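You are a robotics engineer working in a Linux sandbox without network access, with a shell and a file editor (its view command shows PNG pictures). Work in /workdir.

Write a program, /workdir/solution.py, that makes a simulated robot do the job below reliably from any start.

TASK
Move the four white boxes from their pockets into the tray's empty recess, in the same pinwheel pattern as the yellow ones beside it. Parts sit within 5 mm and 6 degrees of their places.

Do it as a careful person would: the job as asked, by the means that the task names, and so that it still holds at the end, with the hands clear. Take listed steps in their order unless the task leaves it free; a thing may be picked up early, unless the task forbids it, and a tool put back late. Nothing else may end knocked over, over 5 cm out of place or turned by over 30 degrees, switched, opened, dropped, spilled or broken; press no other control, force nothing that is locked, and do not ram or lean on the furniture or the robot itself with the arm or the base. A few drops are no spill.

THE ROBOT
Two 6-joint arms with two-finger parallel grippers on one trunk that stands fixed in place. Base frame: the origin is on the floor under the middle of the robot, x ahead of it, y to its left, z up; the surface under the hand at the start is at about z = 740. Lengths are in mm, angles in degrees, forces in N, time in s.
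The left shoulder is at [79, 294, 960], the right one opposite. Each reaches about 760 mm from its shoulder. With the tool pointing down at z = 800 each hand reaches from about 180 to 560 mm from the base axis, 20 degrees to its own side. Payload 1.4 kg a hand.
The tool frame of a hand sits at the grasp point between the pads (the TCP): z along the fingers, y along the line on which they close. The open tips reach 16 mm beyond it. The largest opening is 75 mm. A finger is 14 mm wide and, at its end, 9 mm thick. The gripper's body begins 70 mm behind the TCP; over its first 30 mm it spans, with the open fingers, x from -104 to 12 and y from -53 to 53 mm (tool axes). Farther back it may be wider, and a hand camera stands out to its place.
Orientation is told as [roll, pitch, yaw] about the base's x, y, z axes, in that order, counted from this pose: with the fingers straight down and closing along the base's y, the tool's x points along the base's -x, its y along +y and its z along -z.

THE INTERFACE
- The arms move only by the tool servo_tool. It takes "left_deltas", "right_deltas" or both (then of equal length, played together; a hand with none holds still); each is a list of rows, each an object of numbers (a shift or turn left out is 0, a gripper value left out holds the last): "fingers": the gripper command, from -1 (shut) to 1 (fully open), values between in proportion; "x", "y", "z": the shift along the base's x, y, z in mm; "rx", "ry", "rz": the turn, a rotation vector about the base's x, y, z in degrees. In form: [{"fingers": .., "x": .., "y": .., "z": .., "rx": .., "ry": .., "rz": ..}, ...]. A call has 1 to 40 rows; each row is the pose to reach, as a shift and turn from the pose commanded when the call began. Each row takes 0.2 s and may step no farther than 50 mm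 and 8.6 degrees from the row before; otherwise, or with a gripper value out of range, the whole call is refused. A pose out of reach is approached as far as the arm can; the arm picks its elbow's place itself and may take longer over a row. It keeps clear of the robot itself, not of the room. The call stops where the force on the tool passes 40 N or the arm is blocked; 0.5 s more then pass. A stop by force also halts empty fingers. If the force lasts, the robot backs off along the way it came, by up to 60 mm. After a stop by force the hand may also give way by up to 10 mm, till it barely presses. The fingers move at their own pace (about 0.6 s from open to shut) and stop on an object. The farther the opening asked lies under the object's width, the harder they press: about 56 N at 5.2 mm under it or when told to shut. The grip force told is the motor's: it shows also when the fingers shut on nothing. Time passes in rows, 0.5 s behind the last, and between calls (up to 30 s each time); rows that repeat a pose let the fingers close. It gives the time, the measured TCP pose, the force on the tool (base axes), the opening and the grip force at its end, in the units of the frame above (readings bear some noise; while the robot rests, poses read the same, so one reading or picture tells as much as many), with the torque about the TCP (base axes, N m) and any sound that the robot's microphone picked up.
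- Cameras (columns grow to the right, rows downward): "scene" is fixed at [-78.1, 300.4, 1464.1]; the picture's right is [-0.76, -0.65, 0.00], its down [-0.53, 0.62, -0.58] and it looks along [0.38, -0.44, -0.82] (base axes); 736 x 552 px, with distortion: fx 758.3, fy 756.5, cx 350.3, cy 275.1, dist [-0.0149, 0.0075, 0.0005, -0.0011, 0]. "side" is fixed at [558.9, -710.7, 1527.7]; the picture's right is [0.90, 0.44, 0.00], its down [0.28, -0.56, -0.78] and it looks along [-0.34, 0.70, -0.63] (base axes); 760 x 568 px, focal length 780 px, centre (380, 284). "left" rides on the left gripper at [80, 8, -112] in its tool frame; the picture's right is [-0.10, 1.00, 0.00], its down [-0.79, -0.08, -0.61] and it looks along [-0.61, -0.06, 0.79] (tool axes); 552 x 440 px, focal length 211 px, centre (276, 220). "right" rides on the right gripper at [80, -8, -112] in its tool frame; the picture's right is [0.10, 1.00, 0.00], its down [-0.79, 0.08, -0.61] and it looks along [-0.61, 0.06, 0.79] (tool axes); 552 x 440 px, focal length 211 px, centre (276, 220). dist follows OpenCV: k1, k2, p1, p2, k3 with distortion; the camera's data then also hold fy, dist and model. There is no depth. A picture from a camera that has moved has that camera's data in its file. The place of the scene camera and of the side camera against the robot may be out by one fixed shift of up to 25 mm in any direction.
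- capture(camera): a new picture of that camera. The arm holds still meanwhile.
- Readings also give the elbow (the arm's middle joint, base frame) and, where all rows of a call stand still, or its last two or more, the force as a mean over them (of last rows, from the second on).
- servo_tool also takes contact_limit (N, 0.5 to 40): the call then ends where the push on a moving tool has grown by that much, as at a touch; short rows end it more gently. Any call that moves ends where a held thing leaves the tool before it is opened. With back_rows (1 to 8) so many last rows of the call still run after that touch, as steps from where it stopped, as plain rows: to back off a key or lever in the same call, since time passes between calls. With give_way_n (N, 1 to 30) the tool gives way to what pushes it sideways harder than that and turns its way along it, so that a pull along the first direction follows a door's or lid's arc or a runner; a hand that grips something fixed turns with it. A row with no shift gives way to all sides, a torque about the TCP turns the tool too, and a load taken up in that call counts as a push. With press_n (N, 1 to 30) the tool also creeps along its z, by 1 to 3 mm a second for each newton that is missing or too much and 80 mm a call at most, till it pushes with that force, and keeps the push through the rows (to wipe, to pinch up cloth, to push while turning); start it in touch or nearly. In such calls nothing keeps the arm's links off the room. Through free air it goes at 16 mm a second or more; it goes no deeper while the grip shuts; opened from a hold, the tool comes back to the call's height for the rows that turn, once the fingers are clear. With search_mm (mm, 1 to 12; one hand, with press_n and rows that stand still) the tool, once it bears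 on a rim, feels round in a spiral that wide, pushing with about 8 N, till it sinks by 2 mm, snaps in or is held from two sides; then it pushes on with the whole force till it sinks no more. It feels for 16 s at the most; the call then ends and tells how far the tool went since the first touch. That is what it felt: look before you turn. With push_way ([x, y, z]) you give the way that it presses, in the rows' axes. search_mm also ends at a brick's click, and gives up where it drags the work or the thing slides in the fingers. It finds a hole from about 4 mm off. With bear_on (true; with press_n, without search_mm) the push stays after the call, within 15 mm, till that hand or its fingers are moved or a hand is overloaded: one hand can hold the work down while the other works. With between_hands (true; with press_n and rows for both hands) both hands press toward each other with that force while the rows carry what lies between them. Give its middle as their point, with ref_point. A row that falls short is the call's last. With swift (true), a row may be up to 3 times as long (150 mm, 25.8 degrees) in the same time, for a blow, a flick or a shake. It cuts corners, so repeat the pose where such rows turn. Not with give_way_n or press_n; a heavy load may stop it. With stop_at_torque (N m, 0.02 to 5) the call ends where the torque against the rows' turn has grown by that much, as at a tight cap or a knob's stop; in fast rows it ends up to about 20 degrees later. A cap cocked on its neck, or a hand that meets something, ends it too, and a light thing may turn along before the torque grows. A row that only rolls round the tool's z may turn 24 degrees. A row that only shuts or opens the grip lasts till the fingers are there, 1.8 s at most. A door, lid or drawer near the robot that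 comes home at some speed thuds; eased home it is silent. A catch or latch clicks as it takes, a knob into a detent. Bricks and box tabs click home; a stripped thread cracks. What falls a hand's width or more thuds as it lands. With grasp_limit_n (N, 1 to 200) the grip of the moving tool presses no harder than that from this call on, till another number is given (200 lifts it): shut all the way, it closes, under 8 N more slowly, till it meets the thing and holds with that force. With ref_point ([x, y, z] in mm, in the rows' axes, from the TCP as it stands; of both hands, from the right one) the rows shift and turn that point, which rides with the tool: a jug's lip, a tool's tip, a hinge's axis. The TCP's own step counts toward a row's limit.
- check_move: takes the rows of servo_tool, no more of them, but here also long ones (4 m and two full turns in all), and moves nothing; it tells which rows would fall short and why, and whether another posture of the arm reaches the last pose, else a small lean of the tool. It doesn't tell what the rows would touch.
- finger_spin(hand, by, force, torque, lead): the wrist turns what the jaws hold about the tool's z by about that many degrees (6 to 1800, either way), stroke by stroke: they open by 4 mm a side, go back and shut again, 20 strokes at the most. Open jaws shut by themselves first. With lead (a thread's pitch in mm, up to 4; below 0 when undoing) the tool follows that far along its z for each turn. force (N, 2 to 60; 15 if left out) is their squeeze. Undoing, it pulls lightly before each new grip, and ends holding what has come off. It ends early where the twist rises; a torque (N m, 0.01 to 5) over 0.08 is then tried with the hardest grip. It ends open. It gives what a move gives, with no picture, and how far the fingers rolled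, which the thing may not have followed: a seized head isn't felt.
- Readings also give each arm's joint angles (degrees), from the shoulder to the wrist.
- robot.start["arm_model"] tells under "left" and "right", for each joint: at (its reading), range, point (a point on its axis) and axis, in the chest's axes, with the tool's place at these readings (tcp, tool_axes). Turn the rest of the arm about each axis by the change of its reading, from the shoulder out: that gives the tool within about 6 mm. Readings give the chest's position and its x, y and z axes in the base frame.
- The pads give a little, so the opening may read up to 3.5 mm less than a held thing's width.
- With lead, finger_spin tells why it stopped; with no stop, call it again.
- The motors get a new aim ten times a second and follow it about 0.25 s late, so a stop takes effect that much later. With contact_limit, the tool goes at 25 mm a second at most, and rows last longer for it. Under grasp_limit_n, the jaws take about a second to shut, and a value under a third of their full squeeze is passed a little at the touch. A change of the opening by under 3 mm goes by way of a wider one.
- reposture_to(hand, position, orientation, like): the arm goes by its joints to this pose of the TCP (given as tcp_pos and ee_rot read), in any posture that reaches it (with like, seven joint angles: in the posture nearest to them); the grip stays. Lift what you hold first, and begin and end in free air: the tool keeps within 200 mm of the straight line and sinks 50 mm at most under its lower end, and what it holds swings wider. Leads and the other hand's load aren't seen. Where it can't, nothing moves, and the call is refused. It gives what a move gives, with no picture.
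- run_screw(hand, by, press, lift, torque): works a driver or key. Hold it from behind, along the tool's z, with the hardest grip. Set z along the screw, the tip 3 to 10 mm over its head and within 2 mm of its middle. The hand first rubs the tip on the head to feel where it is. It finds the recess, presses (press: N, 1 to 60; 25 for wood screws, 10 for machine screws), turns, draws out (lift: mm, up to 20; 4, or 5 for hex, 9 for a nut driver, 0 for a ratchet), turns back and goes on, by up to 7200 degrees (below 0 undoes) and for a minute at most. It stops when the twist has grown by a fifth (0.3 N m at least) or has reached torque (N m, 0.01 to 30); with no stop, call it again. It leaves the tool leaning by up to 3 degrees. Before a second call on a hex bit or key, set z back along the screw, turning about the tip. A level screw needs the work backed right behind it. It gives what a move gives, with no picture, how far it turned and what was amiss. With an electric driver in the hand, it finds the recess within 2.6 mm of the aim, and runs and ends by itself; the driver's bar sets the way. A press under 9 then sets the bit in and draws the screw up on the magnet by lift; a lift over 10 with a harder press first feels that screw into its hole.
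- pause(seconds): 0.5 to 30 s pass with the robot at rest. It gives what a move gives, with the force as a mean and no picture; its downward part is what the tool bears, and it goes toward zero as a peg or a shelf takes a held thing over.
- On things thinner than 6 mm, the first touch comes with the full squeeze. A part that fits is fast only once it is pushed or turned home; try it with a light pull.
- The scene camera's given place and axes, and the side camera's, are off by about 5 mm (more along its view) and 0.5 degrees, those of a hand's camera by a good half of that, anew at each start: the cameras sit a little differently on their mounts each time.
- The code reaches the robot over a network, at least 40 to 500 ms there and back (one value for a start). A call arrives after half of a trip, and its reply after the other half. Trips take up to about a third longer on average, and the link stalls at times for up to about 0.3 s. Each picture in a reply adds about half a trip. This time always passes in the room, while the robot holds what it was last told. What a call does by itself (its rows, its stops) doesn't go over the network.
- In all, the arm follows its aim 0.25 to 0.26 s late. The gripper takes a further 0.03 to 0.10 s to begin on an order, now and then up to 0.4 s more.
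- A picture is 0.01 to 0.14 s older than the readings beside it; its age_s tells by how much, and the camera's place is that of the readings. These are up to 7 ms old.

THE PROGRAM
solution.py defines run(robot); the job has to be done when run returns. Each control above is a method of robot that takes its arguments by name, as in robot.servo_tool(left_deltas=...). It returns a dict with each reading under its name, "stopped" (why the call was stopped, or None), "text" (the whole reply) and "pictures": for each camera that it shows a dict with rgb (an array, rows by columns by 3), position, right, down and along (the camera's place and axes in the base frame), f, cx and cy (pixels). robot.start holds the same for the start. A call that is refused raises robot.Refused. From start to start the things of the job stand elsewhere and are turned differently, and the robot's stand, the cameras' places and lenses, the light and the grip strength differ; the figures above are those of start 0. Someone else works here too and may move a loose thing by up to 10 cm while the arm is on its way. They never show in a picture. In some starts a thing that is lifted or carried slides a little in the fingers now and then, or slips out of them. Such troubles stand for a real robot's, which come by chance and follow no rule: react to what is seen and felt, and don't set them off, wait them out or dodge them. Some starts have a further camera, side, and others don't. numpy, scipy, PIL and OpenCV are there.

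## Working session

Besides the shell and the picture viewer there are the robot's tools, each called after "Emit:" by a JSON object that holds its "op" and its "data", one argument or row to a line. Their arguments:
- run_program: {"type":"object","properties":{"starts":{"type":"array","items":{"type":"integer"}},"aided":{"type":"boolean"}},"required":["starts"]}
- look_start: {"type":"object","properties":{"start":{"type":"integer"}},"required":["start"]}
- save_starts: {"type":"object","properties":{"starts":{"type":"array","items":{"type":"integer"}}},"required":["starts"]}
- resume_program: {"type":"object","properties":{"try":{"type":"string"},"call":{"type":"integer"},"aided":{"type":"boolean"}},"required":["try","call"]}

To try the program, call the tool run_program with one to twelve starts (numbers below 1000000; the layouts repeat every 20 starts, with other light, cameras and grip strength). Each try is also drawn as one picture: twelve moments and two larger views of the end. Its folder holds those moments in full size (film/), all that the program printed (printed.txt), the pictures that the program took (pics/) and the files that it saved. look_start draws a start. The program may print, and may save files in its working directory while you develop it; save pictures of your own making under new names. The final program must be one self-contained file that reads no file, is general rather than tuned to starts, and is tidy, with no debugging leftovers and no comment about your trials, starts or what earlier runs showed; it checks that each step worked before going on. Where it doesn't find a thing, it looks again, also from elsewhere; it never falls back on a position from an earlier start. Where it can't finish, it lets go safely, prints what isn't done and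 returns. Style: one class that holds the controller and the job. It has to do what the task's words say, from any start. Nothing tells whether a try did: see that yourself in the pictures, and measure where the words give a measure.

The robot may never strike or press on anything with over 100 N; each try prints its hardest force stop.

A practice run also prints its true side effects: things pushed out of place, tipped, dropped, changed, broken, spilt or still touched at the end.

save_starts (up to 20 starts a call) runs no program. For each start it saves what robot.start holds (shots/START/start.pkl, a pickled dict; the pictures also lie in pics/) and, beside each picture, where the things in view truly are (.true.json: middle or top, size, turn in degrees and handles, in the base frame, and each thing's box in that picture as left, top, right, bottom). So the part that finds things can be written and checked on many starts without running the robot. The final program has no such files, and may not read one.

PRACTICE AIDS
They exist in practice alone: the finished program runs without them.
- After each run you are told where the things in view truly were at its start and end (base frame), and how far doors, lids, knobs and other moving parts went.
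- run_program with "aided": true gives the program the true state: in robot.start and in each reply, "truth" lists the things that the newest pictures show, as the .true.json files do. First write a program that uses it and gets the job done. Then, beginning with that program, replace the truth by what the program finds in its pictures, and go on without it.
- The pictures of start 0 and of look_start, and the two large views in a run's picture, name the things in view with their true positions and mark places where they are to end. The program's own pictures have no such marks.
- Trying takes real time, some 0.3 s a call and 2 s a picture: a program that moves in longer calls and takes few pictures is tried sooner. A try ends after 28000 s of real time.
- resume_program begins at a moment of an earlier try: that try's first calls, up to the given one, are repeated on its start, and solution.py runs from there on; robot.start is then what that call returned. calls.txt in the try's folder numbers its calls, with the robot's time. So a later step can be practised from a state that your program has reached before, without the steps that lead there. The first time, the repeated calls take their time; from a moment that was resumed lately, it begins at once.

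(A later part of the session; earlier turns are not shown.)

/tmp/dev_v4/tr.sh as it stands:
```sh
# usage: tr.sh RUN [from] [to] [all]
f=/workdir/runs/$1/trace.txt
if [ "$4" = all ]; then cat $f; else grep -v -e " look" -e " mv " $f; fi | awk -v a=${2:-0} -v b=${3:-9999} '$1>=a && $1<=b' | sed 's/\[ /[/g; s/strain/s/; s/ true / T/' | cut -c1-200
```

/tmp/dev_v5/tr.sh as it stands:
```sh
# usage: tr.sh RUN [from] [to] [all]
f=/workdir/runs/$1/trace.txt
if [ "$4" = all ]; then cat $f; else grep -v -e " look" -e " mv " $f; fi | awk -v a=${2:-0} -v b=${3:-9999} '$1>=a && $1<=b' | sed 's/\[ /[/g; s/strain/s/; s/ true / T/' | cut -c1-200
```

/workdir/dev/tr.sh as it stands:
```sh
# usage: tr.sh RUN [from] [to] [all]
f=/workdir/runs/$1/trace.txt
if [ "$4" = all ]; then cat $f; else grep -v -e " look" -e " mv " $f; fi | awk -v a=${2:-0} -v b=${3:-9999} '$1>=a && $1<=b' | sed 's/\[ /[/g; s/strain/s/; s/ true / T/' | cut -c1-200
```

```bash
cd /workdir/dev; cat p2_boxes.py p3_arm.py
```

```text
    # ---- Finding the white boxes

    @staticmethod
    def ground(place):
        """The height of the surface on which a box with its middle at this place rests."""
        place = np.asarray(place)[..., :2]
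        sunk = np.all(np.abs(place - RECESS) < RECESS_HALF - 11, axis=-1)
        for pocket in POCKETS:
            sunk = sunk | np.all(np.abs(place - pocket) < 4, axis=-1)
        return np.where(sunk, FLOOR, np.where(np.all(np.abs(place) < TRAY_HALF, axis=-1), TRAY_TOP, 0.0))

    def plan_view(self, view, layer, frame, size, scale):
        """The layer as it would lie on a level plane, with the frame's origin in the middle."""
        to_camera = view.tray @ frame @ shift(-size * scale / 2, -size * scale / 2)
        lens = np.array([[view.focal, 0, view.centre[0]], [0, view.focal, view.centre[1]], [0, 0, 1]])
        mapping = lens @ (to_camera[:3, [0, 1, 3]] * [scale, scale, 1])
        plan = cv2.warpPerspective(layer, mapping, (size, size), flags=cv2.INTER_LINEAR | cv2.WARP_INVERSE_MAP)
        depth = mapping[2, 0] * np.arange(size) + mapping[2, 1] * np.arange(size)[:, None] + mapping[2, 2]
        plan[depth < 30] = 0
        return plan

    def lid_candidates(self, view):
        """Poses of level boxes at which the picture shows an even, pale rectangle like their top."""
        scale, size = 2.0, 360
        long, short = (BOX_HALF[:2] / scale).round().astype(int)
        pale = (view.tint[..., 0] < 0.1) & (np.abs(view.tint[..., 1]) < 0.035) & (view.rgb.mean(2) > 70)
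        layers = cv2.merge([view.tint[..., 2], np.float32(pale), np.float32(view.clear)])
        found = []
        for ground, angle in product((0.0, FLOOR, TRAY_TOP), range(0, 180, 6)):
            frame = shift(-40, -20, ground + 2 * BOX_HALF[2]) @ turn(z=angle)
            light, pale, clear = cv2.split(self.plan_view(view, layers, frame, size, scale))
            inner = (2 * long - 3, 2 * short - 3)
            rough = np.sqrt(np.abs(cv2.blur(light * light, inner) - cv2.blur(light, inner) ** 2))
            sidelong, endlong = cv2.blur(light, (long - 1, 1)), cv2.blur(light, (1, 2 * short - 3))
            steps = [np.roll(endlong, sign * (long - 1), 1) - np.roll(endlong, sign * (long + 1), 1)
                     for sign in (-1, 1)]
            steps += [np.roll(np.roll(sidelong, sign * (short - 1), 0) - np.roll(sidelong, sign * (short + 1), 0),
                              end * (long // 2), 1) for sign in (-1, 1) for end in (-1, 1)]
            score = np.mean([np.sqrt(np.clip(np.maximum(step, -0.6 * step), 0, 0.4)) for step in steps], axis=0)
            score = (score - rough) * (cv2.blur(pale * clear, inner) > 0.85)
            rows, columns = np.nonzero((score > 0.2) & (score == cv2.dilate(score, np.ones((7, 7)))))
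            places = carried(frame, np.c_[(np.c_[columns, rows] - size / 2) * scale, np.zeros(len(rows))])
            found += [(score[row, column], shift(*place[:2], ground + BOX_HALF[2]) @ turn(z=angle))
                      for row, column, place in zip(rows, columns, places) if self.ground(place) == ground]
        best = []
        for _, pose in sorted(found, key=lambda item: -item[0]):
            if all(np.linalg.norm(pose[:2, 3] - other[:2, 3]) > 10 for other in best):
                best.append(pose)
        return best[:10]

    def fit_box(self, view, box, prior, spread, windows, pivot=np.eye(4), start=None):
        """Fits a box's pose in the tray frame; also gives how well the picture bears it out."""
        start = prior if start is None else start
        fit = self.fit(view, view.tray @ start, lambda eye: self.box_edges(box, start, eye),
                       view.tray @ prior, spread, windows, pivot)
        fit.pose = inverse(view.tray) @ fit.pose
        return fit

    def lid_looks(self, view, box):
        """How blotchy a box's top is, apart from even shading, and by how much it outshines what lies around it."""
        def shown(points):
            points = carried(box.pose, np.c_[points, np.full(len(points), box.half[2])])
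            spot = self.pixels(view, carried(view.tray, points))[None]
            seen = self.sample(view.clear, spot)[0] > 0
            seen &= ~self.hidden(inverse(view.tray)[:3, 3], points, self.screens(without=box))
            return np.log(self.sample(view.rgb, spot)[0].mean(1) + 5), seen

        grid = np.array(list(product(np.linspace(-1, 1, 13), np.linspace(-1, 1, 7)))) * (box.half[:2] - 3)
        light, seen = shown(grid)
        if seen.mean() < 0.4:
            return SimpleNamespace(rough=1.0, contrast=0.0)
        plane = np.c_[grid, np.ones(len(grid))][seen]
        blotches = light[seen] - plane @ np.linalg.lstsq(plane, light[seen], rcond=None)[0]
        contrast = []
        for start, end, outward in sides(np.zeros(2), box.half):
            line = np.linspace(start, end, 14)[1:-1]
            (inside, seen_in), *outside = (shown(line + reach * outward) for reach in (-3, 2.5, 5))
            both = seen_in & outside[0][1] & outside[1][1]
            if both.sum() > 3:
                contrast.append(max(0.0, min(np.median((inside - level)[both]) for level, _ in outside)))
        return SimpleNamespace(rough=blotches.std(), contrast=np.mean(contrast) if contrast else 0.0)

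    # ---- Reach and clearance

    def arm_model(self, hand):
        """An arm's joints and camera mount, and what has been learnt of its errors."""
        model = self.state["arm_model"][hand]
        chest = shift(*self.state["chest position"])
        chest[:3, :3] = np.transpose(self.state["chest axes"])
        tool = shift(*model["tcp"])
        tool[:3, :3] = Rotation.from_matrix(np.transpose(model["tool_axes"])).as_matrix()
        real = np.any(model["axis"], axis=1)
        at, limits, axes, points = (np.array(model[key], float)[real] for key in ("at", "range", "axis", "point"))
        limits += [JOINT_MARGIN, -JOINT_MARGIN]
        limits[2, 0] = ELBOW_LEAST
        mount = inverse(self.read(hand)) @ self.develop(self.state["pictures"][hand]).read
        return SimpleNamespace(at=at, limits=limits, axes=axes @ chest[:3, :3].T, points=carried(chest, points),
                               tool=chest @ tool, read_mount=mount, mount=mount, mount_fits=[],
                               error=np.zeros(6), looked_from=shift(z=2000))

    def reach(self, hand, poses):
        """For tool poses in the tray frame: how much the joints have to spare, the elbow above all, or -1."""
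        arm = self.arms[hand]
        goals = np.array([moved(self.tray @ pose, -arm.error) for pose in poses])
        angles = np.tile(arm.at, (len(goals), 1))
        weight = np.array([1, 1, 1, 4, 4, 4.0])
        for _ in range(30):
            chain, axes, points = np.tile(np.eye(4), (len(goals), 1, 1)), [], []
            for axis, point, change in zip(arm.axes, arm.points, (angles - arm.at).T):
                axes.append(chain[:, :3, :3] @ axis)
                points.append(chain[:, :3, :3] @ point + chain[:, :3, 3])
                link = np.tile(np.eye(4), (len(goals), 1, 1))
                link[:, :3, :3] = Rotation.from_rotvec(np.outer(change, axis), degrees=True).as_matrix()
                link[:, :3, 3] = point - link[:, :3, :3] @ point
                chain = chain @ link
            tool = chain @ arm.tool
            twist = Rotation.from_matrix(goals[:, :3, :3] @ tool[:, :3, :3].transpose(0, 2, 1))
            miss = np.c_[goals[:, :3, 3] - tool[:, :3, 3], twist.as_rotvec(degrees=True)] * weight
            slope = np.stack([np.c_[np.radians(np.cross(axis, tool[:, :3, 3] - point)), axis] * weight
                              for axis, point in zip(axes, points)], axis=1)
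            step = np.linalg.solve(slope @ slope.transpose(0, 2, 1) + 0.05 * np.eye(6), slope @ miss[..., None])
            angles = np.clip(angles + np.clip(step[..., 0], -15, 15), *arm.limits.T)
        spare = (np.minimum(angles - arm.limits[:, 0], arm.limits[:, 1] - angles) * [2, 2, 1, 2, 2, 2]).min(1)
        return np.where(np.linalg.norm(miss, axis=1) < 0.5, spare, -1.0)

    @staticmethod
    def hand_points(opening, play=0.0):
        """Points all over the gripper and its camera in the tool frame, with the fingers closing by play."""
        points = []
        for back, bottom, thickness in FINGER_STEPS:
            across = np.linspace(max(0.0, opening - play) / 2, opening / 2 + thickness, 3)
            points += product(np.linspace(back, 7, round(-back / 9) + 2), np.r_[-across, across], (bottom, bottom - 8))
        wide = 37 + opening / 3
        points += product(np.linspace(-104, 12, 12), np.linspace(-wide, wide, 12), [-52])
        points += product((-104, -46, 12), (-wide, wide), (-76, -100))
        return np.vstack([points, CAMERA_BODY + corners(CAMERA_HALF)])

    @staticmethod
    def clearance(poses, points, solids, margin=0.0):
        """For each pose, the least distance from the points that ride with it to the solids."""
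        poses = np.array(poses)
        cloud = points @ poses[:, :3, :3].transpose(0, 2, 1) + poses[:, None, :3, 3]
        least = np.full(len(poses), np.inf)
        for pose, half in solids:
            beyond = np.abs(carried(inverse(pose), cloud)) - half - margin
            distance = np.linalg.norm(np.maximum(beyond, 0), axis=2) + np.minimum(beyond.max(2), 0)
            least = np.minimum(least, distance.min(1))
        return least

    def doubt(self, pose):
        """By how many millimetres and degrees the arm's error at this pose may differ from the last seen."""
        distance, angle = np.linalg.norm(gap(pose, self.arms[self.hand].looked_from).reshape(2, 3), axis=1)
        return min(18, 1 + 0.04 * distance + 0.1 * angle), min(4, 0.3 + 0.008 * distance + 0.03 * angle)

    def passable(self, poses):
        """Whether the hand and its load can pass through these tool poses without a look."""
        points = self.hand_points(self.opening())
        if self.held is not None:
            points = np.vstack([points, carried(self.held.grip, sole(self.held.half))])
        sway = np.array([3 + self.doubt(pose)[0] for pose in poses])
        margin = np.c_[sway, sway, np.full(len(sway), 13)][:, None]
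        clutter = np.eye(4), np.array([2000, 2000, CLUTTER_TOP])
        return self.clearance(poses, points, [clutter, *self.solids(without=self.held)], margin).min() > 0

    # ---- Moving

    def read(self, hand):
        """The tool's pose in the base frame, as the motors tell it."""
        pose = shift(*self.state[f"{hand}_tcp_pos"])
        pose[:3, :3] = Rotation.from_euler("xyz", self.state[f"{hand}_ee_rot"], degrees=True).as_matrix()
        return pose @ DOWNWARD

    def tool(self):
        """The working tool's pose in the tray frame: its reading, corrected by the last picture."""
        return inverse(self.tray) @ moved(self.read(self.hand), self.arms[self.hand].error)

    def opening(self):
        return self.state[f"{self.hand}_opening"]

    def rows(self, start, poses):
        """Rows that lead through poses, as shifts and turns from start, all in the tray frame."""
        steps = [gap(self.tray @ pose, self.tray @ start) for pose in poses]
        return [dict(zip(("x", "y", "z", "rx", "ry", "rz"), map(float, step))) for step in steps]

    def servo(self, rows, **options):
        """Plays rows with the working hand. A stop, or a box that has gone, is a setback."""
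        before = self.read(self.hand)
        reply = self.robot.servo_tool(**{f"{self.hand}_deltas": rows}, **options)
        self.state.update(reply)
        asked = np.array([rows[-1].get(axis, 0.0) for axis in "xyz"])
        self.strain += (asked - gap(self.read(self.hand), before)[:3]) @ self.tray[:3, :3]
        if reply["stopped"]:
            self.strain[:] = 0
        if self.held is not None:
            self.held.pose = self.tool() @ self.held.grip
            if self.opening() < self.held.width - 6:
                self.forget(self.held)
                raise Setback("the box slipped out of the fingers")
        if reply["stopped"]:
            raise Setback(f"the arm stopped: {reply['stopped']}")

    @staticmethod
    def path(start, goals, pace):
        """Poses from start through the goals, at most pace millimetres apart."""
        poses = []
        for goal in goals:
            swing = 2 * np.linalg.norm(gap(between(start, goal, 0.5), start)[3:])
            count = int(np.ceil(max(np.linalg.norm(gap(goal, start)[:3]) / pace, swing / 6.5, 1e-3)))
            poses += [between(start, goal, (k + 1) / count) for k in range(count)]
            start = goal
        return poses

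    def move(self, *goals, pace=6.0):
        """Moves through tool poses in the tray frame and comes to rest at the last."""
        start = self.tool()
        poses = self.path(start, goals, pace)
        poses.append(poses[-1])
        for first in range(0, len(poses), 38):
            part = poses[first:first + 38]
            self.servo(self.rows(start, part))
            start = part[-1]
        if np.linalg.norm(self.strain) > STRAIN_LIMIT:
            self.relax()
            raise Setback("the hand is held up")

    def relax(self, slack=(2, 2, 3)):
        """Takes the strain out of the arm, but for some slack, by bringing its aim back to where it is."""
        excess = self.strain - np.clip(self.strain, -np.array(slack), slack)
        if np.abs(excess).max() > 1:
            start = self.tool()
            self.servo(self.rows(start, self.path(start, [shift(*-excess) @ start] * 2, 8)))
        self.strain[:] = 0

    def nudge(self, x=0.0, y=0.0, z=0.0, pace=6.0):
        self.move(shift(x, y, z) @ self.tool(), pace=pace)

    def set_fingers(self, opening):
        if abs(opening - self.opening()) > 1.5:
            self.servo([{"fingers": float(np.clip(2 * opening / 75 - 1, -1, 1))}] * 3)

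    def crossing(self, start, goal):
        """The two tool poses, raised so far that the way between them leads over everything."""
        for height in np.arange(0, 200, 6.0) + min(start[2, 3], goal[2, 3]):
            lifted, over = (shift(z=max(0.0, height - pose[2, 3])) @ pose for pose in (start, goal))
            if self.passable([lifted, *self.path(lifted, [over], 10)]):
                break
        return [lifted, over]

    def route(self, start, goal):
        """The corners of a way from start to over goal; where the arm would be stretched, it bends toward the robot."""
        def stretched(way):
            return np.mean(self.reach(self.hand, self.path(start, way, 25)) < 0)

        direct = self.crossing(start, goal)
        if stretched(direct) < 0.25:
            return direct
        first, last = (inverse(self.tray) @ shift(x=-70) @ self.tray @ pose for pose in direct)
        bent = self.crossing(start, first) + self.crossing(first, last) + self.crossing(last, goal)
        return bent if stretched(bent) < 0.5 * stretched(direct) else direct

    def travel(self, goal):
        """Goes to a tool pose over all that is in the way; in tight room it looks before coming down."""
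        self.relax((8, 8, 8))
        *way, over = self.route(self.tool(), goal)
        if way[0][2, 3] > self.tool()[2, 3] + 8:
            way = [way[0], way[0], *way]
        if self.passable(self.path(over, [goal], 10)):
            self.move(*way, over, goal, pace=25.0)
        else:
            self.move(*way, over, pace=25.0)
            for _ in range(3):
                self.look()
                if np.abs(gap(over, self.tool())[[0, 1, 3, 4, 5]]).max() < 3:
                    break
                self.move(over)
            self.move(goal, pace=10.0)
        self.strain[:] = 0

    def engage(self, hand):
        """Makes this the working hand, with the other one out of its way."""
        if hand != self.hand:
            self.hand = HANDS[1 - HANDS.index(hand)]
            self.park()
            self.hand = hand

    def park(self):
        goal = inverse(self.tray) @ shift(*PARKING[self.hand]) @ DOWNWARD
        if np.linalg.norm(gap(goal, self.tool())[:3]) > 40:
            self.travel(goal)
```

```bash
cd /workdir/dev; cat p4_look.py; sh tr.sh 020_start155 0 14 all | cut -c1-220
```

```text
    # ---- Looking

    def prepare(self, picture, camera):
        """A developed picture, with the camera's mount and the tool's pose as read; a fixed camera is its own tool."""
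        view = self.develop(picture)
        view.mount, view.tool_read = np.eye(4), view.read
        if camera in HANDS:
            arm, opening = self.arms[camera], self.state[f"{camera}_opening"]
            if opening > 70 and len(arm.mount_fits) < 7:
                self.calibrate(view, arm, opening)
            view.mount, view.tool_read = arm.mount, view.read @ inverse(arm.read_mount)
            self.mask_gripper(view, opening)
        return view

    def capture(self, camera):
        return self.prepare(self.robot.capture(camera=camera)["pictures"][camera], camera)

    def learn_error(self, view, arm):
        arm.looked_from = inverse(view.mount @ view.tray)
        arm.error = gap(self.tray @ arm.looked_from, view.tool_read)

    def look(self):
        """Takes a picture with the working hand, and learns from it where that hand really is."""
        arm, view = self.arms[self.hand], self.capture(self.hand)
        tool = inverse(self.tray) @ moved(view.tool_read, arm.error)
        expected, doubt = inverse(tool @ view.mount), self.doubt(tool)
        fit = self.fit_tray(view, expected, doubt)
        if doubt[0] > 4 or fit.share < 0.68:
            wider = self.fit_tray(view, expected, np.maximum(doubt, (4, 1)), SCATTER)
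            fit = wider if wider.merit > 1.2 * fit.merit else fit
        view.tray = fit.pose
        if fit.share < 0.5 or fit.count < 20:
            found = self.find_tray(view)
            view.tray = expected if found is None else found
            miss = gap(inverse(view.mount @ view.tray), tool)
            if np.linalg.norm(miss[:3]) > 12 + 1.5 * doubt[0] or abs(miss[5]) > 3 + 1.5 * doubt[1]:
                self.follow_tray(self.tray @ tool @ view.mount @ view.tray)
        self.learn_error(view, arm)
        return view

    def follow_tray(self, pose):
        """Notes that the tray has been moved to this pose, and with it all boxes but those on the table."""
        before, self.tray = self.tray, shift(*pose[:2, 3], TABLE_Z) @ turn(z=heading(pose))
        for box in self.boxes:
            if not self.ground(box.pose[:3, 3]):
                box.pose = inverse(self.tray) @ before @ box.pose

    def place_tray(self, views):
        """Sets the tray's pose in the base frame from those views that show it; tells whether any does."""
        for view in views.values():
            view.tray = self.find_tray(view)
        views = {camera: view for camera, view in views.items() if view.tray is not None}
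        if not views:
            return False
        poses = {camera: view.tool_read @ view.mount @ view.tray for camera, view in views.items()}
        bearing = turn(z=heading(poses[max(poses, key=lambda camera: camera not in HANDS)]))
        places = [view.tool_read[:2, 3] - (bearing @ inverse(view.mount @ view.tray))[:2, 3]
                  if camera in HANDS else poses[camera][:2, 3] for camera, view in views.items()]
        self.tray = shift(*np.median(places, axis=0), TABLE_Z) @ bearing
        for hand in set(HANDS) & set(views):
            self.learn_error(views[hand], self.arms[hand])
        return True

    def locate_tray(self):
        """Finds the tray in the first pictures, else in new ones from other places."""
        pictures = self.robot.start["pictures"]
        if self.place_tray({camera: self.prepare(picture, camera) for camera, picture in pictures.items()}):
            return
        for (x, y), (hand, side) in product(((300, 130), (360, 260), (330, 20)), zip(HANDS, (1, -1))):
            self.engage(hand)
            self.travel(inverse(self.tray) @ shift(x, y * side, 950) @ DOWNWARD)
            if self.place_tray({camera: self.capture(camera) for camera in (hand, "scene")}):
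                return
        raise Setback("the tray is nowhere to be seen")

    def learn_pattern(self, view):
        """Reads from the seams between the yellow boxes which way their pinwheel turns."""
        top = FLOOR + 2 * BOX_HALF[2]
        strength = {}
        for side in (1, -1):
            seams = []
            for angle in range(0, 360, 90):
                ends = carried(shift(*PATTERN, top) @ turn(z=angle), [[14.3, 17 * side, 0], [14.3, 41 * side, 0]])
                seams.append(edge(*ends, turn(z=angle)[:3, 0], GROOVE, 2))
            found = self.profiles(view, view.tray, np.vstack(seams), 1.5)
            strength[side] = 0.0 if found is None else found.response.max(1).clip(0).sum()
        side = max(strength, key=strength.get)
        if strength[side] > 1.0 + 2 * strength[-side]:
            place = shift(*SLOT_OFFSET * [-1, side], FLOOR + BOX_HALF[2])
            self.slots = [SimpleNamespace(pose=shift(*RECESS) @ turn(z=angle * side) @ place,
                                          inward=np.array([1, -side]), pushes=0)
                          for angle in (90, 0, 270, 180)]

    def occupant(self, slot):
        """The box that sits flat in the recess at this slot, if there is one."""
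        for box in self.boxes:
            offset = inverse(slot.pose) @ box.pose
            top = carried(box.pose, corners(box.half))[:, 2].max() - FLOOR
            if (box is not self.held and np.linalg.norm(offset[:2, 3]) < 9 and abs(offset[1, 0]) < 0.12
                    and abs(offset[2, 0]) < 0.06 and abs(offset[2, 1]) < 0.1 and top < 2 * BOX_HALF[2] + 3.2):
                return box
        return None

    def unplaced(self):
        placed = [self.occupant(slot) for slot in self.slots]
        return [box for box in self.boxes if not any(box is other for other in placed)]

    def forget(self, box):
        self.boxes = [other for other in self.boxes if other is not box]
        self.lost_at = [box.pose[:2, 3], *self.lost_at[:2]]
        if box is self.held:
            self.held = None

    def at_rest(self, box):
        """The box's pose made level on its ground, unless it plainly leans or lies on something."""
        place = box.pose[:3, 3]
        level = shift(*place[:2], self.ground(place) + box.half[2]) @ turn(z=heading(box.pose))
        return level if tilt(box.pose) < 4 and abs(level[2, 3] - place[2]) < 3 else box.pose

    def refit(self, view, box, least_share=0.6):
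        """Brings a resting box's pose up to date; tells whether the picture shows it there."""
        prior = self.at_rest(box)
        fit = best_fit(self.fit_box(view, box, prior, [4, 4, 1.2, 2, 2, 5], windows)
                       for windows in ((3, 2, 1.5), (7, 4, 2.5, 1.5)))
        if fit.share < 0.72:
            wide = best_fit(self.fit_box(view, box, prior, [8, 8, 3, 6, 6, 8], (6, 4, 2.5, 1.5),
                                         start=prior @ moved(np.eye(4), offset * [1, 1, 0.5, 2.5, 2.5, 2.5]))
                            for offset in SCATTER)
            fit = wide if wide.merit > 1.3 * fit.merit and wide.share > 0.78 else fit
        sunken = fit.pose[2, 3] < min(self.ground(fit.pose[:3, 3]), FLOOR) + box.half[2] - 4.5
        if fit.share < least_share or fit.count < 22 or sunken:
            return False
        box.pose = fit.pose
        return True

    def is_box(self, view, box):
        looks = self.lid_looks(view, box)
        return box.share > 0.75 and box.count > 35 and looks.rough < 0.065 and looks.contrast > 0.05 + looks.rough

    def sighting(self, view, guess, half, spread, windows):
        """A box fitted to the picture from a guess at its pose."""
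        box = self.fit_box(view, SimpleNamespace(half=half), guess, spread, windows)
        box.half = half
        return box

    def sight_box(self, view, guess):
        """The box that best explains a top which shows where that of a level box at guess would."""
        level = self.sighting(view, guess, BOX_HALF, [3, 3, 0.3, 0.3, 0.3, 4], (3, 2, 1.5))
        level.merit *= 1.2
        if not 0.3 < level.share < 0.88 or self.lid_looks(view, level).contrast < 0.08:
            return level
        boxes = [level]
        lid = carried(guess, [0, 0, BOX_HALF[2]])
        sight = inverse(view.tray)[:3, 3] - lid
        for half, rise, roll, pitch in POSTURES:
            pose = shift(*lid + sight * rise / sight[2]) @ turn(z=heading(guess)) @ turn(roll, pitch) @ shift(z=-half[2])
            box = self.sighting(view, pose, half, [5, 5, 3, 6, 6, 6], (6, 4, 2.5, 1.5))
            if box.share > 0.84:
                boxes.append(box)
        return best_fit(boxes)

    def spot_boxes(self, view):
        """Adds the white boxes that the picture shows and that are not known yet, the clearest first."""
        def apart(pose):
            return self.clearance([pose], np.linspace(-1, 1, 5)[:, None] * [18, 0, 0], self.solids())[0] > 6

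        guesses = [shift(*pocket, FLOOR + BOX_HALF[2]) for pocket in POCKETS] + [slot.pose for slot in self.slots]
        guesses += self.lid_candidates(view)
        known = len(self.boxes)
        while len(self.boxes) < 4:
            sighted = [(guess, self.sight_box(view, guess)) for guess in guesses]
            sighted = [(guess, box) for guess, box in sighted if box.share > 0.5 and apart(box.pose)]
            boxes = [box for _, box in sighted if self.is_box(view, box)]
            if not boxes:
                break
            self.boxes.append(best_fit(boxes))
            guesses = [guess for guess, box in sighted if apart(box.pose)]
        for box in self.boxes[known:]:
            self.refit(view, box)

    def outlook(self, x, y, height=170):
        """Brings a hand over this place, high enough to see a good part of the table; tells whether one gets there."""
        poses = [shift(x - back, y, height) @ turn(y=-lean) @ DOWNWARD
                 for back, lean in ((0, 0), (0, 10), (0, 20), (30, 20), (70, 20), (110, 20), (-30, 0), (-60, 0))]
        free = self.clearance(poses, self.hand_points(75), [self.beam()]) > 25
        ease = {hand: np.minimum(self.reach(hand, poses), 20) * free for hand in (self.hand, *HANDS)}
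        hand = max(ease, key=lambda hand: ease[hand].max() + 5 * (hand == self.hand))
        if ease[hand].max() <= 0:
            return False
        self.engage(hand)
        self.travel(poses[ease[hand].argmax()])
        self.set_fingers(75)
        return True

    def survey(self):
        """Checks the boxes at the recess, then looks around until the pattern and all four boxes are known."""
        near = [box for box in self.boxes if np.linalg.norm(box.pose[:2, 3] - RECESS) < 65]
        if near and self.outlook(*RECESS, height=110):
            view = self.look()
            for box in near:
                if not self.refit(view, box, 0.72):
                    self.forget(box)
            if len(self.boxes) < 4:
                self.spot_boxes(view)
        for x, y in self.lost_at + OUTLOOKS:
            if self.slots and len(self.boxes) == 4:
                break
            if self.outlook(x, y):
                view = self.look()
                if not self.slots:
                    self.learn_pattern(view)
                self.spot_boxes(view)
        if len(self.boxes) == 4:
            self.lost_at = []
  1 mv r 15 [-94.3 -265.3 23.5 -1.2 3.2 1.0] -> [-145.9 -452.0 239.9 0.3 -0.6 -0.0] F [1.0 0.3 1.3] op 75.0  t 26.8
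  1 SURVEY
  2 mv l 12 [27.1 -189.2 -75.5 1.6 -0.9 1.4] -> [-103.1 -38.6 170.6 -0.1 0.4 -0.0] F [-0.2 -0.2 0.3] op 74.9  t 30.2
  3 look 0.72 239 tool [-101.0 -34.7 171.6 1.3 1.3 0.1] err [-8.0 1.2 2.9 -0.3 1.9 -1.2]
  3 box [-71.1 -104.4 18.2 0.2 -0.5 0.6] 0.94 78 T[-72 -104 18] -90.0 0
  3 box [-71.1 -52.1 17.9 0.0 -0.4 0.3] 0.99 72 T[-72 -52 18] -90.0 0
  3 box [-71.2 0.3 18.2 -0.0 -0.6 0.5] 0.97 71 T[-72 0 18] -90.0 0
  3 box [-71.2 52.8 18.1 -0.1 -0.8 0.1] 0.89 77 T[-72 52 18] -90.0 0
  3 new [-71.1 -104.4 18.2 0.2 -0.5 0.6] 0.94 78 T[-72 -104 18] -90.0 0
  3 new [-71.1 -52.1 17.9 0.0 -0.4 0.3] 0.99 72 T[-72 -52 18] -90.0 0
  3 new [-71.2 0.3 18.2 -0.0 -0.6 0.5] 0.97 71 T[-72 0 18] -90.0 0
  3 new [-71.2 52.8 18.1 -0.1 -0.8 0.1] 0.89 77 T[-72 52 18] -90.0 0
  3 PLAN
  3 plan left box [-71.1 -52.1 17.9 0.0 -0.4 0.3] slot [83.8 -50.0 18.0 0.0 0.0 -90.0] grip [-0.0 -2.8 16.7 0.0 -15.0 90.0] 56.0 back 0.0 0.1 1.8 10.5s
  3 PICK
  4 mv l 3 [0 0 0 0 0 0] -> [-100.7 -35.3 171.6 1.3 1.2 0.0] F [0.0 0.0 -0.2] op 74.9  t 54.8
  5 mv l 18 [29.6 -13.9 -99.0 -13.6 -11.7 -89.2] -> [-68.5 -50.9 74.5 -1.4 -17.2 -88.8] F [0.4 -0.8 0.0] op 74.9  t 59.2
  6 look 0.96 118 tool [-67.9 -49.6 70.9 -0.8 -16.6 -89.4] err [-7.4 2.5 -0.7 0.3 1.3 -1.7]
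  6 box [-72.6 -52.9 18.6 -0.7 -0.7 179.7] 0.88 70 T[-72 -52 18] -90.0 0
  7 mv l 4 [-4.7 -0.5 -14.5 1.6 -0.8 -0.7] -> [-71.5 -50.0 56.1 -0.5 -15.6 -90.3] F [-0.2 -0.2 0.3] op 74.9  t 63.5
  8 look 0.97 113 tool [-70.7 -49.1 55.6 -0.5 -15.6 -90.1] err [-6.6 3.4 -1.2 0.3 1.4 -1.4]
  8 box [-72.5 -52.6 18.8 1.4 -0.3 179.5] 0.89 71 T[-72 -52 18] -90.0 0
  9 look 0.98 114 tool [-70.6 -49.2 55.6 -0.5 -15.6 -90.1] err [-6.5 3.4 -1.2 0.3 1.4 -1.4]
  9 box [-72.5 -52.7 18.7 1.6 -0.3 179.4] 0.88 70 T[-72 -52 18] -90.0 0
 10 mv l 5 [-1.9 -0.7 -20.2 0.6 -0.5 -0.4] -> [-72.5 -50.1 35.7 -0.1 -15.0 -90.6] F [-0.1 0.7 -0.2] op 74.9  t 66.6
 11 look 0.97 101 tool [-72.2 -49.4 35.6 -0.2 -15.0 -90.6] err [-6.2 4.1 -1.3 0.3 1.4 -1.4]
 11 box [-72.4 -52.9 18.9 -0.6 0.0 -179.7] 0.96 77 T[-72 -52 18] -90.0 0
 12 mv l 3 [0 0 0 0 0 0] -> [-72.0 -49.1 34.8 0.1 -14.9 -90.7] F [0.4 1.5 1.2] op 54.6  t 68.7
 13 look 0.97 95 tool [-72.2 -49.2 35.0 0.2 -14.9 -90.7] err [-6.4 4.0 -1.1 0.3 1.4 -1.4]
 13 box [-72.5 -53.4 18.6 -0.5 -0.2 -179.9] 0.96 49 T[-72 -52 19] -90.0 0
 14 mv l 5 [0.0 0.0 20.0 0.0 0.0 -0.0] -> [-76.0 -47.0 48.4 -0.5 -14.3 -90.6] F [0.8 -0.7 -1.1] op 54.6  t 70.8
 14 PLACE
```

```bash
cd /workdir/dev; cat p5_job.py p6_tail.py
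```

```text
    # ---- Planning

    @staticmethod
    def list_grips():
        """Ways to hold a box, each with the tool's pose in the box's frame. The second half mirrors the first."""
        back, end, _ = FINGER_STEPS[0]
        result = []
        for angle, lean in product(range(0, 360, 90), range(-20, 45, 5)):
            leaning = turn(y=-lean) @ DOWNWARD
            lowest = carried(leaning, [[7, 0, end], [back, 0, end]])[:, 2].min()
            middle = carried(leaning, [0, 0, end - GRIP_DEPTH / 2])[0]
            seat = shift(-middle, 0, BOX_HALF[2] - GRIP_DEPTH - lowest) @ leaning
            axis = int(angle % 180 == 0)
            for offset in (0, -8, 8, -14.3, 14.3) if axis else (0,):
                result.append(SimpleNamespace(pose=turn(z=angle) @ shift(x=offset) @ seat, axis=axis,
                                              opening=2 * BOX_HALF[axis] + GRIP_PLAY,
                                              cost=0.06 * abs(lean - 15) + 0.35 * abs(offset)))
        return result

    def list_pushers(self):
        """Ways to set the shut fingers before a box's face, each with the tool's pose in a push frame."""
        result = []
        for angle, lean in product(range(0, 360, 90), range(0, 45, 5)):
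            pose = turn(z=angle) @ turn(y=-lean) @ DOWNWARD
            points = carried(pose, self.hand_points(0))
            low = points[points[:, 2] < points[:, 2].min() + 2 * BOX_HALF[2] - PUSH_HEIGHT]
            pose[:3, 3] = [-PUSH_GAP - low[:, 0].max(), -(low[:, 1].min() + low[:, 1].max()) / 2,
                           PUSH_HEIGHT - low[:, 2].min()]
            result.append(SimpleNamespace(pose=pose, opening=0, cost=0.06 * abs(lean - 15) + 1.5 * (angle % 180 == 0)))
        return result

    @staticmethod
    def push_frame(slot, box_pose, axis):
        """A frame on the tray's top under the middle of the box's outer end or side, with x the way inward."""
        way = slot.pose[:2, axis] * slot.inward[axis]
        return shift(*box_pose[:2, 3] - way * BOX_HALF[axis], TRAY_TOP) @ turn(z=np.degrees(np.arctan2(way[1], way[0])))

    def room_costs(self, ways, frame, solids, wanted=6.0):
        """What each of the ways to set the hand in this frame costs, for want of room from the solids."""
        poses = np.array([frame @ way.pose for way in ways])
        openings = np.array([way.opening for way in ways])
        room = np.zeros(len(ways))
        for opening in set(openings):
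            alike = openings == opening
            room[alike] = self.clearance(poses[alike], self.hand_points(opening, GRIP_PLAY), solids)
        return np.where(room > 1, 10 * np.maximum(0, 1 - room / wanted) ** 2, np.inf)

    def hand_costs(self, ways, frame, solids):
        """What each of the ways costs either hand, by the room, the arm's reach and earlier failures."""
        floors = [(shift(z=TRAY_TOP / 2 - 3), np.r_[TRAY_HALF, TRAY_TOP / 2]), (shift(z=-53), np.array([900, 900, 50]))]
        room = self.room_costs(ways, frame, solids + floors) + 2 * self.room_costs(ways, frame, [self.beam()], 20)
        free = np.isfinite(room)
        costs = np.tile(room, (len(HANDS), 1))
        poses = np.array([frame @ way.pose for way in ways])[free]
        failures = [sum(np.all(np.abs(gap(pose, failed)) < np.repeat((10, 22), 3)) for failed in self.failed_poses)
                    for pose in poses]
        for row, hand in zip(costs, HANDS) if free.any() else ():
            spare = self.reach(hand, np.vstack([poses, shift(z=40) @ poses])).reshape(2, -1).min(0)
            row[free] += np.where(spare > 0, 0.004 * np.maximum(0, 25 - spare) ** 2, np.inf) + 3.0 * np.array(failures)
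        return costs

    def cheapest(self, ways, *alternatives, **rest):
        """The best hand and way, from one or more tables of their costs."""
        base = np.add.outer([0.5 * (hand != self.hand) for hand in HANDS], [way.cost for way in ways])
        costs = np.array(alternatives) + base
        table, hand, way = np.unravel_index(costs.argmin(), costs.shape)
        return SimpleNamespace(cost=min(costs.min(), HOPELESS), flip=180 * table, hand=HANDS[hand], way=ways[way], **rest)

    def best_carry(self, taking, putting, **rest):
        """The best hand and grip for taking a box and putting it down, either end first."""
        return self.cheapest(self.grips, taking + putting, np.roll(taking, len(self.grips) // 2, axis=1) + putting, **rest)

    def best_push(self, slot, box_pose, axis, solids):
        costs = self.hand_costs(self.pushers, self.push_frame(slot, box_pose, axis), solids)
        return self.cheapest(self.pushers, costs, slot=slot, axis=axis)

    def obstructs(self, box, pose):
        """Whether the box lies where another one at this pose, or on its way down to it, would be."""
        points = np.vstack([sole(BOX_HALF) + [0, 0, z] for z in (4, 18, 32)])
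        return self.clearance([pose], points, [(box.pose, box.half)])[0] < 7

    def placings(self, slot, fixed, slots):
        """The two ways into a slot: straight in, or set back on the rim to be pushed home.

        Each has its costs by hand and grip, and what each of the other slots adds to them once it is filled.
        """
        for back in (0.0, SET_BACK):
            goal = slot.pose @ shift(-back * slot.inward[0], 0, TRAY_TOP - FLOOR if back else 0)
            costs = self.hand_costs(self.grips, goal, fixed)
            if back:
                costs += 0.5 + self.best_push(slot, goal, 0, fixed).cost
            beside = [0 if other is slot else self.room_costs(self.grips, goal, [(other.pose, BOX_HALF)])
                      for other in slots]
            yield SimpleNamespace(goal=goal, back=back, costs=costs, beside=beside)

    def plan(self):
        """The next box to carry, with hand, grip and goal, such that the later ones stay easy."""
        slots = [slot for slot in self.slots if self.occupant(slot) is None]
        boxes = self.unplaced()
        if not slots or not boxes:
            raise Setback("no further box is to be seen" if slots else "the yellow pattern is not to be seen")
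        fixed = self.fixtures() + [(slot.pose, BOX_HALF) for slot in self.slots if self.occupant(slot)]
        takes = [self.take_costs(box) for box in boxes]
        placings = [list(self.placings(slot, fixed, slots)) for slot in slots]

        @cache
        def later(taken, filled):
            """The least cost of what remains once these boxes have filled these slots."""
            steps = [min(min(self.best_carry(takes[b], put.costs + sum(put.beside[j] for j in filled)).cost
                             for put in placings[k]), 2 * DETOUR) + later(taken | {b}, filled | {k})
                     for b, k in product(set(range(len(boxes))) - taken, set(range(len(slots))) - filled)]
            return min(steps, default=0.0)

        options = []
        for (b, box), (k, slot) in product(enumerate(boxes), enumerate(slots)):
            for put in placings[k]:
                near = [other for other in boxes if other is not box and np.linalg.norm(gap(other.pose, put.goal)[:2]) < 130]
                costs = put.costs + self.room_costs(self.grips, put.goal, [(other.pose, other.half) for other in near])
                costs += HOPELESS * any(self.obstructs(other, put.goal) for other in near)
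                options.append(self.best_carry(takes[b], costs + HOPELESS * (box.half is ON_SIDE_HALF), box=box,
                                               goal=put.goal, slot=slot, back=put.back, take=takes[b], put=costs,
                                               later=later(frozenset([b]), frozenset([k]))))
        astray = [box for box in boxes if self.in_the_way(box)]
        for choice in filter(None, (astray, boxes)):
            direct = [option for option in options if any(option.box is box for box in choice)]
            best = min(direct, key=lambda option: option.cost + option.later)
            if best.cost > DETOUR:
                detours = [detour for box in choice for detour in self.detours(box, direct)]
                best = min([best, *detours], key=lambda option: option.cost + option.later)
            if best.cost < HOPELESS:
                return best
        return self.make_room(boxes)

    def take_costs(self, box):
        return self.hand_costs(self.grips, self.at_rest(box), self.solids(without=box))

    def in_the_way(self, box):
        """Whether a box lies askew, on top of something or at the recess, and so had better go first."""
        return self.at_rest(box) is box.pose or any(self.obstructs(box, slot.pose) for slot in self.slots)

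    def free_stages(self, box):
        """Poses on the flat of the tray at which this box can be put down for a while."""
        poses = [shift(*place, TRAY_TOP + box.half[2]) @ turn(z=90) for place in STAGES]
        return [pose for pose in poses if not any(self.obstructs(other, pose) for other in self.boxes if other is not box)]

    def detours(self, box, options):
        """Moves that put a box down on the tray: out of the way, for a better grip, or tipped off its side."""
        onward = [option for option in options if option.box is box]
        on_side = box.half is ON_SIDE_HALF
        for stage in self.free_stages(box):
            there = self.hand_costs(self.grips, stage, self.solids(without=box))
            costs = np.array([self.best_carry(there, then.put).cost for then in onward])
            later = np.min(np.minimum(costs, 3 * DETOUR) + [then.later for then in onward])
            if self.in_the_way(box) or costs.min() < HOPELESS and not on_side:
                yield self.best_carry(onward[0].take, there + DETOUR / 2 + DETOUR * on_side,
                                      box=box, goal=stage, slot=None, later=later)
            for roll in (-TIPPING_TURN, TIPPING_TURN) if on_side else ():
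                goal = stage @ shift(z=3) @ turn(x=roll)
                there = self.hand_costs(self.grips, goal, self.solids(without=box))
                there += [DETOUR / 2 + HOPELESS * grip.axis for grip in self.grips]
                yield self.best_carry(onward[0].take, there, box=box, goal=goal, slot=None, later=later)

    def make_room(self, stuck):
        """A move that takes a placed box away from beside one that cannot be gripped."""
        options = [self.best_carry(self.take_costs(box), self.hand_costs(self.grips, stage, self.solids(without=box)),
                                   box=box, goal=stage, slot=None)
                   for box in filter(None, map(self.occupant, self.slots))
                   if any(self.obstructs(other, box.pose) for other in stuck) for stage in self.free_stages(box)]
        best = min(options, key=lambda option: option.cost, default=None)
        if best is None or best.cost >= HOPELESS:
            for box in stuck:
                self.forget(box)
            raise Setback("no way to take a box to a free place")
        return best

    def plan_push(self):
        """A push for a box that lies at a free slot but still on the rim, if there is such a box."""
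        for box, slot in product(self.unplaced(), self.slots):
            offset = inverse(slot.pose) @ box.pose
            along, across = offset[:2, 3] * slot.inward
            if (self.occupant(slot) is None and -SET_BACK - 12 < along < 6 and -12 < across < 6
                    and abs(offset[1, 0]) < 0.2 and offset[2, 3] < 9 and box.half is BOX_HALF and slot.pushes < 3):
                axis = int(across < -3.5 or abs(offset[2, 1]) > 0.1)
                option = self.best_push(slot, box.pose, axis, self.solids(without=box))
                if option.cost < 2 * DETOUR:
                    option.box = box
                    return option
        return None

    # ---- Picking

    def aim(self, box, goal_now, height, tolerance, tries):
        """Brings the hand to this height over a pose that goal_now() gives by what is seen of the box."""
        for attempt in range(tries + 1):
            if not self.refit(self.look(), box):
                self.forget(box)
                raise Setback("the box is not where it was")
            goal = shift(z=height) @ goal_now()
            miss = gap(goal, self.tool())
            within = np.abs(miss) < tolerance
            if within.all() or attempt == tries:
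                return miss
            self.move(shift(z=-miss[2] * within[2]) @ goal)

    def come_down(self, box, goal_now, depth, tolerance):
        """Brings the fingers over their place at a box, then down beside it by depth."""
        self.travel(shift(z=depth + 25) @ goal_now())
        miss = self.aim(box, goal_now, depth + 8, [2.5, 2.5, 6, 2, 2, 2], 5)
        if np.abs(miss[[0, 1, 3, 4, 5]]).max() > 4.5:
            raise Setback("the hand did not get over the box")
        if np.abs(self.aim(box, goal_now, 0, [tolerance] * 6, 5)).max() > 2 * tolerance:
            raise Setback("the fingers did not get down beside the box")

    def pick(self, option):
        def gripping():
            level = shift(*box.pose[:3, 3]) @ turn(z=heading(box.pose))
            return (level if tilt(box.pose) < 12 else box.pose) @ grip.pose

        box, grip = option.box, option.way
        box.width = 2 * box.half[grip.axis]
        box.pose = box.pose @ turn(z=option.flip)
        self.engage(option.hand)
        self.set_fingers(grip.opening)
        self.come_down(box, gripping, GRIP_DEPTH, 1.8)
        self.set_fingers(0)
        if abs(self.opening() - box.width + 1) > 3.5:
            self.forget(box)
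            raise Setback("the fingers did not close on the box")
        self.refit(self.look(), box)
        box.origin = self.at_rest(box)
        box.grip = box.first_grip = self.squared(inverse(self.tool()) @ box.pose)
        self.held = box
        self.nudge(z=20)

    @staticmethod
    def squared(grip):
        """A box's pose in the tool frame, set square between the pads."""
        axis = grip[:3, np.abs(grip[1, :3]).argmax()]
        return moved(grip, np.r_[0, 0, 0, np.degrees(np.cross(axis * np.sign(axis[1]), [0, 1, 0]))])

    # ---- Placing

    def watch_held(self):
        """Looks, and gives the held box's pose in the tray frame, also where it has slid or swung."""
        view = self.look()
        box, tool = self.held, self.tool()
        prior = tool @ box.first_grip
        across = np.cross(tool[:3, 1], [0, 0, 1])
        frame = shift(*prior[:3, 3])
        frame[:3, :3] = Rotation.from_matrix(np.c_[across, tool[:3, 1], np.cross(across, tool[:3, 1])]).as_matrix()
        pivot = inverse(prior) @ frame
        fit = best_fit(self.fit_box(view, box, prior, [0.8, 1, 6, 0.4, 1.2, 0.4], (3, 2, 1.5), pivot, start)
                       for start in [tool @ box.grip, *(shift(z=-drop) @ prior for drop in (0, 4, 8))])
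        if fit.share < 0.75 and prior[2, 3] > CLUTTER_TOP + BOX_HALF[2] / 2:
            swung = [shift(z=-drop) @ tool @ shift(z=10) @ turn(y=angle) @ shift(z=-10) @ box.first_grip
                     for drop, angle in product((0, 4, 8), range(-60, 61, 10))]
            wide = best_fit(self.fit_box(view, box, start, [2, 1, 3, 0.4, 6, 0.4], (4, 2.5, 1.5), pivot)
                            for start in swung)
            fit = wide if wide.merit > max(1.5 * fit.merit, 35) and wide.share > 0.8 else fit
        if fit.share > 0.55:
            box.grip = inverse(tool) @ fit.pose
        box.pose = tool @ box.grip
        return box.pose

    def free_travel(self, slot):
        """How far the box may lie inward of its place, along and across, before it meets a neighbour."""
        result = np.full(2, np.inf)
        for box in filter(None, map(self.occupant, self.slots)):
            points = carried(inverse(slot.pose) @ box.pose, corners(box.half))[:, :2] * slot.inward
            apart = points.min(0) - BOX_HALF[:2]
            if apart.min() < -12 and apart.max() < 14:
                result[apart.argmax()] = min(result[apart.argmax()], apart.max())
        return result

    def measure(self, slot):
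        """By a new look: the held box's way inward of its slot, its height and twist, and the push on it."""
        offset = inverse(slot.pose) @ self.watch_held()
        if np.linalg.norm(gap(self.held.grip, self.held.first_grip)[3:]) > 9:
            raise Setback("the box has turned in the fingers")
        return SimpleNamespace(inward=offset[:2, 3] * slot.inward, height=offset[2, 3],
                               twist=np.abs(rotation_vector(offset)).max(),
                               pushed=(self.strain @ slot.pose[:3, :2]) * slot.inward)

    def place(self, slot, back):
        """Lowers the box just outside its neighbours, slides it up against them and sets it down.

        With back, it is left that far out along its length, with its outer end on the rim.
        """
        def tool_at(inward, height):
            return slot.pose @ shift(*inward * slot.inward, height) @ inverse(self.held.grip)

        def step(inward, height):
            self.move(tool_at(inward, height))
            return self.measure(slot)

        free = self.free_travel(slot)
        bounded = np.isfinite(free) & [not back, True]
        target, floor = (np.array([-back, 2.0]), TRAY_TOP - FLOOR) if back else (np.full(2, 4.0), 0.0)
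        slot.pushes = 0
        self.travel(tool_at(np.where(bounded, free - 5, target), 40))
        now = self.measure(slot)
        for attempt in range(3):
            outside = np.where(bounded, free - 5 - 2 * attempt, target)
            if attempt:
                self.nudge(z=6 - self.strain[2])
                now = self.measure(slot)
            if now.height > 18:
                for _ in range(6):
                    if np.abs(now.inward - outside).max() < 2.5 and now.twist < 1.5 and now.height < 36:
                        break
                    now = step(outside, np.clip(now.height - 3, 27, 30))
                for _ in range(2):
                    if now.height > 15 and self.strain[2] > -9:
                        now = step(outside, 10)
            for _ in range(6):
                against = (now.inward > 5) | (now.pushed > 6 + 2 * attempt) & (now.inward > -3)
                done = np.where(bounded, against, np.abs(now.inward - target) < 2.5)
                if now.height > 18 or now.pushed.max() > 15 or (done.all() and now.twist < 1.5):
                    break
                further = np.where(done, now.inward, np.maximum(now.inward + 4, 6))
                now = step(np.where(bounded, further, target), min(now.height, 11))
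            for _ in range(3):
                if now.height > 18 or now.height < floor + 1 or self.strain[2] < -12:
                    break
                now = step(np.where(bounded, now.inward, target), floor - 2.5)
            if now.height < floor + 2.5:
                break
        if now.height > floor + 7:
            raise Setback("the box does not go down into its place")
        for _ in range(2):
            if not back and now.height < 2.5 and (now.inward[~bounded] > 0).any():
                self.relax((4, 4, 4))
                now = step(np.where(bounded, now.inward, -3.5), now.height)
        self.review(self.release())

    def set_down(self, goal):
        """Puts the held box down on the flat, at a pose in the tray frame."""
        def hanging():
            return carried(box.pose, corners(box.half))[:, 2].min() - ground

        def tool_at(height):
            pose = goal @ inverse(box.first_grip)
            pose[2, 3] = self.tool()[2, 3] + height - hanging()
            return pose

        box, ground = self.held, carried(goal, corners(self.held.half))[:, 2].min()
        self.travel(tool_at(36))
        for height in (26, 8, -2, -2, None):
            self.watch_held()
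            if height is None or hanging() < 1.5 or self.strain[2] < -12:
                break
            self.move(tool_at(height))
        self.forget(self.release())

    def release(self):
        """Lets go of the held box without strain, rises clear of it and gives it."""
        self.relax((2, 2, 8))
        box, self.held = self.held, None
        self.set_fingers(box.width + GRIP_PLAY)
        self.nudge(z=34)
        return box

    def review(self, box):
        """Sees how a box lies now."""
        if not self.refit(self.look(), box):
            self.forget(box)

    def push_home(self, option):
        """Slides a box off the rim into its slot with the shut fingers."""
        box, slot, axis = option.box, option.slot, option.axis
        slot.pushes += 1
        self.engage(option.hand)
        self.set_fingers(0)
        self.come_down(box, lambda: self.push_frame(slot, box.pose, axis) @ option.way.pose,
                       2 * BOX_HALF[2] - PUSH_HEIGHT, 2.5)
        home = self.push_frame(slot, slot.pose, axis)
        way = home[:3, 0]
        self.strain[:] = 0
        for beyond in (5, 9, 13) if np.isfinite(self.free_travel(slot)[axis]) else (5,):
            self.move(home @ shift(x=PUSH_GAP + beyond) @ option.way.pose, pace=4.0)
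            box.pose = slot.pose
            self.look()
            if self.strain @ way > 6:
                break
        self.nudge(*-way * (max(0, self.strain @ way) + 6))
        self.nudge(z=34)
        self.review(box)

    # ---- The job

    def set_aside(self):
        """Puts the held box down where the hand has most room, or back where it came from."""
        box = self.held
        self.relax((0, 0, 0))
        self.nudge(z=max(5, CLUTTER_TOP + 15 - box.pose[2, 3]))
        goals = [stage @ turn(z=flip) for stage in self.free_stages(box) for flip in (0, 180)] + [box.origin]
        tools = [goal @ inverse(box.first_grip) for goal in goals]
        room = self.clearance(tools, self.hand_points(box.width + GRIP_PLAY), self.solids(without=box))
        room = np.where(self.reach(self.hand, tools) > 0, room, 0)
        room[-1] = 2
        self.set_down(goals[room.argmax()])

    def let_go(self):
        """Opens the fingers a little where they are, and rises."""
        if self.held is not None:
            self.forget(self.held)
        if self.state[f"{self.hand}_grip_force"] > 5:
            self.set_fingers(min(75, self.opening() + GRIP_PLAY))
        self.relax()
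        self.nudge(z=max(5, 70 - self.tool()[2, 3]))

    def recover(self):
        """Gets the hand empty and clear after a setback."""
        for attempt in range(4) if self.hand else ():
            try:
                return self.set_aside() if self.held is not None and attempt < 2 else self.let_go()
            except (Setback, self.robot.Refused) as setback:
                print(f"While getting clear: {setback}")
        return None

    def carry(self, option):
        """Makes a planned move. A pose at which it goes wrong is less welcome from then on."""
        pose = self.at_rest(option.box) @ turn(z=option.flip)
        try:
            self.pick(option)
            pose = option.goal
            if option.slot:
                self.place(option.slot, option.back)
            else:
                self.set_down(option.goal)
        except Setback:
            self.failed_poses.append(pose @ option.way.pose)
            raise

    def pack(self):
        """Moves boxes until a last look shows all four in their places; tells whether it came to that."""
        self.locate_tray()
        self.engage(HANDS[int(carried(self.tray, [*RECESS, 0])[1] < -30)])
        for _ in range(24):
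            try:
                self.survey()
                if self.slots and all(self.occupant(slot) for slot in self.slots):
                    return True
                if push := self.plan_push():
                    self.push_home(push)
                else:
                    self.carry(self.plan())
            except (Setback, self.robot.Refused) as setback:
                print(f"Setback: {setback}")
                self.recover()
        return False

    def run(self):
        try:
            if self.pack():
                print("Done: the four white boxes sit in the recess.")
            else:
                missing = sum(self.occupant(slot) is None for slot in self.slots) if self.slots else 4
                print(f"Not done: {missing} of the four places in the recess are not seen to be filled.")
            self.park()
        except (Setback, self.robot.Refused) as setback:
            print(f"Stopped: {setback}")
def run(robot):
    PinwheelPacker(robot).run()
```

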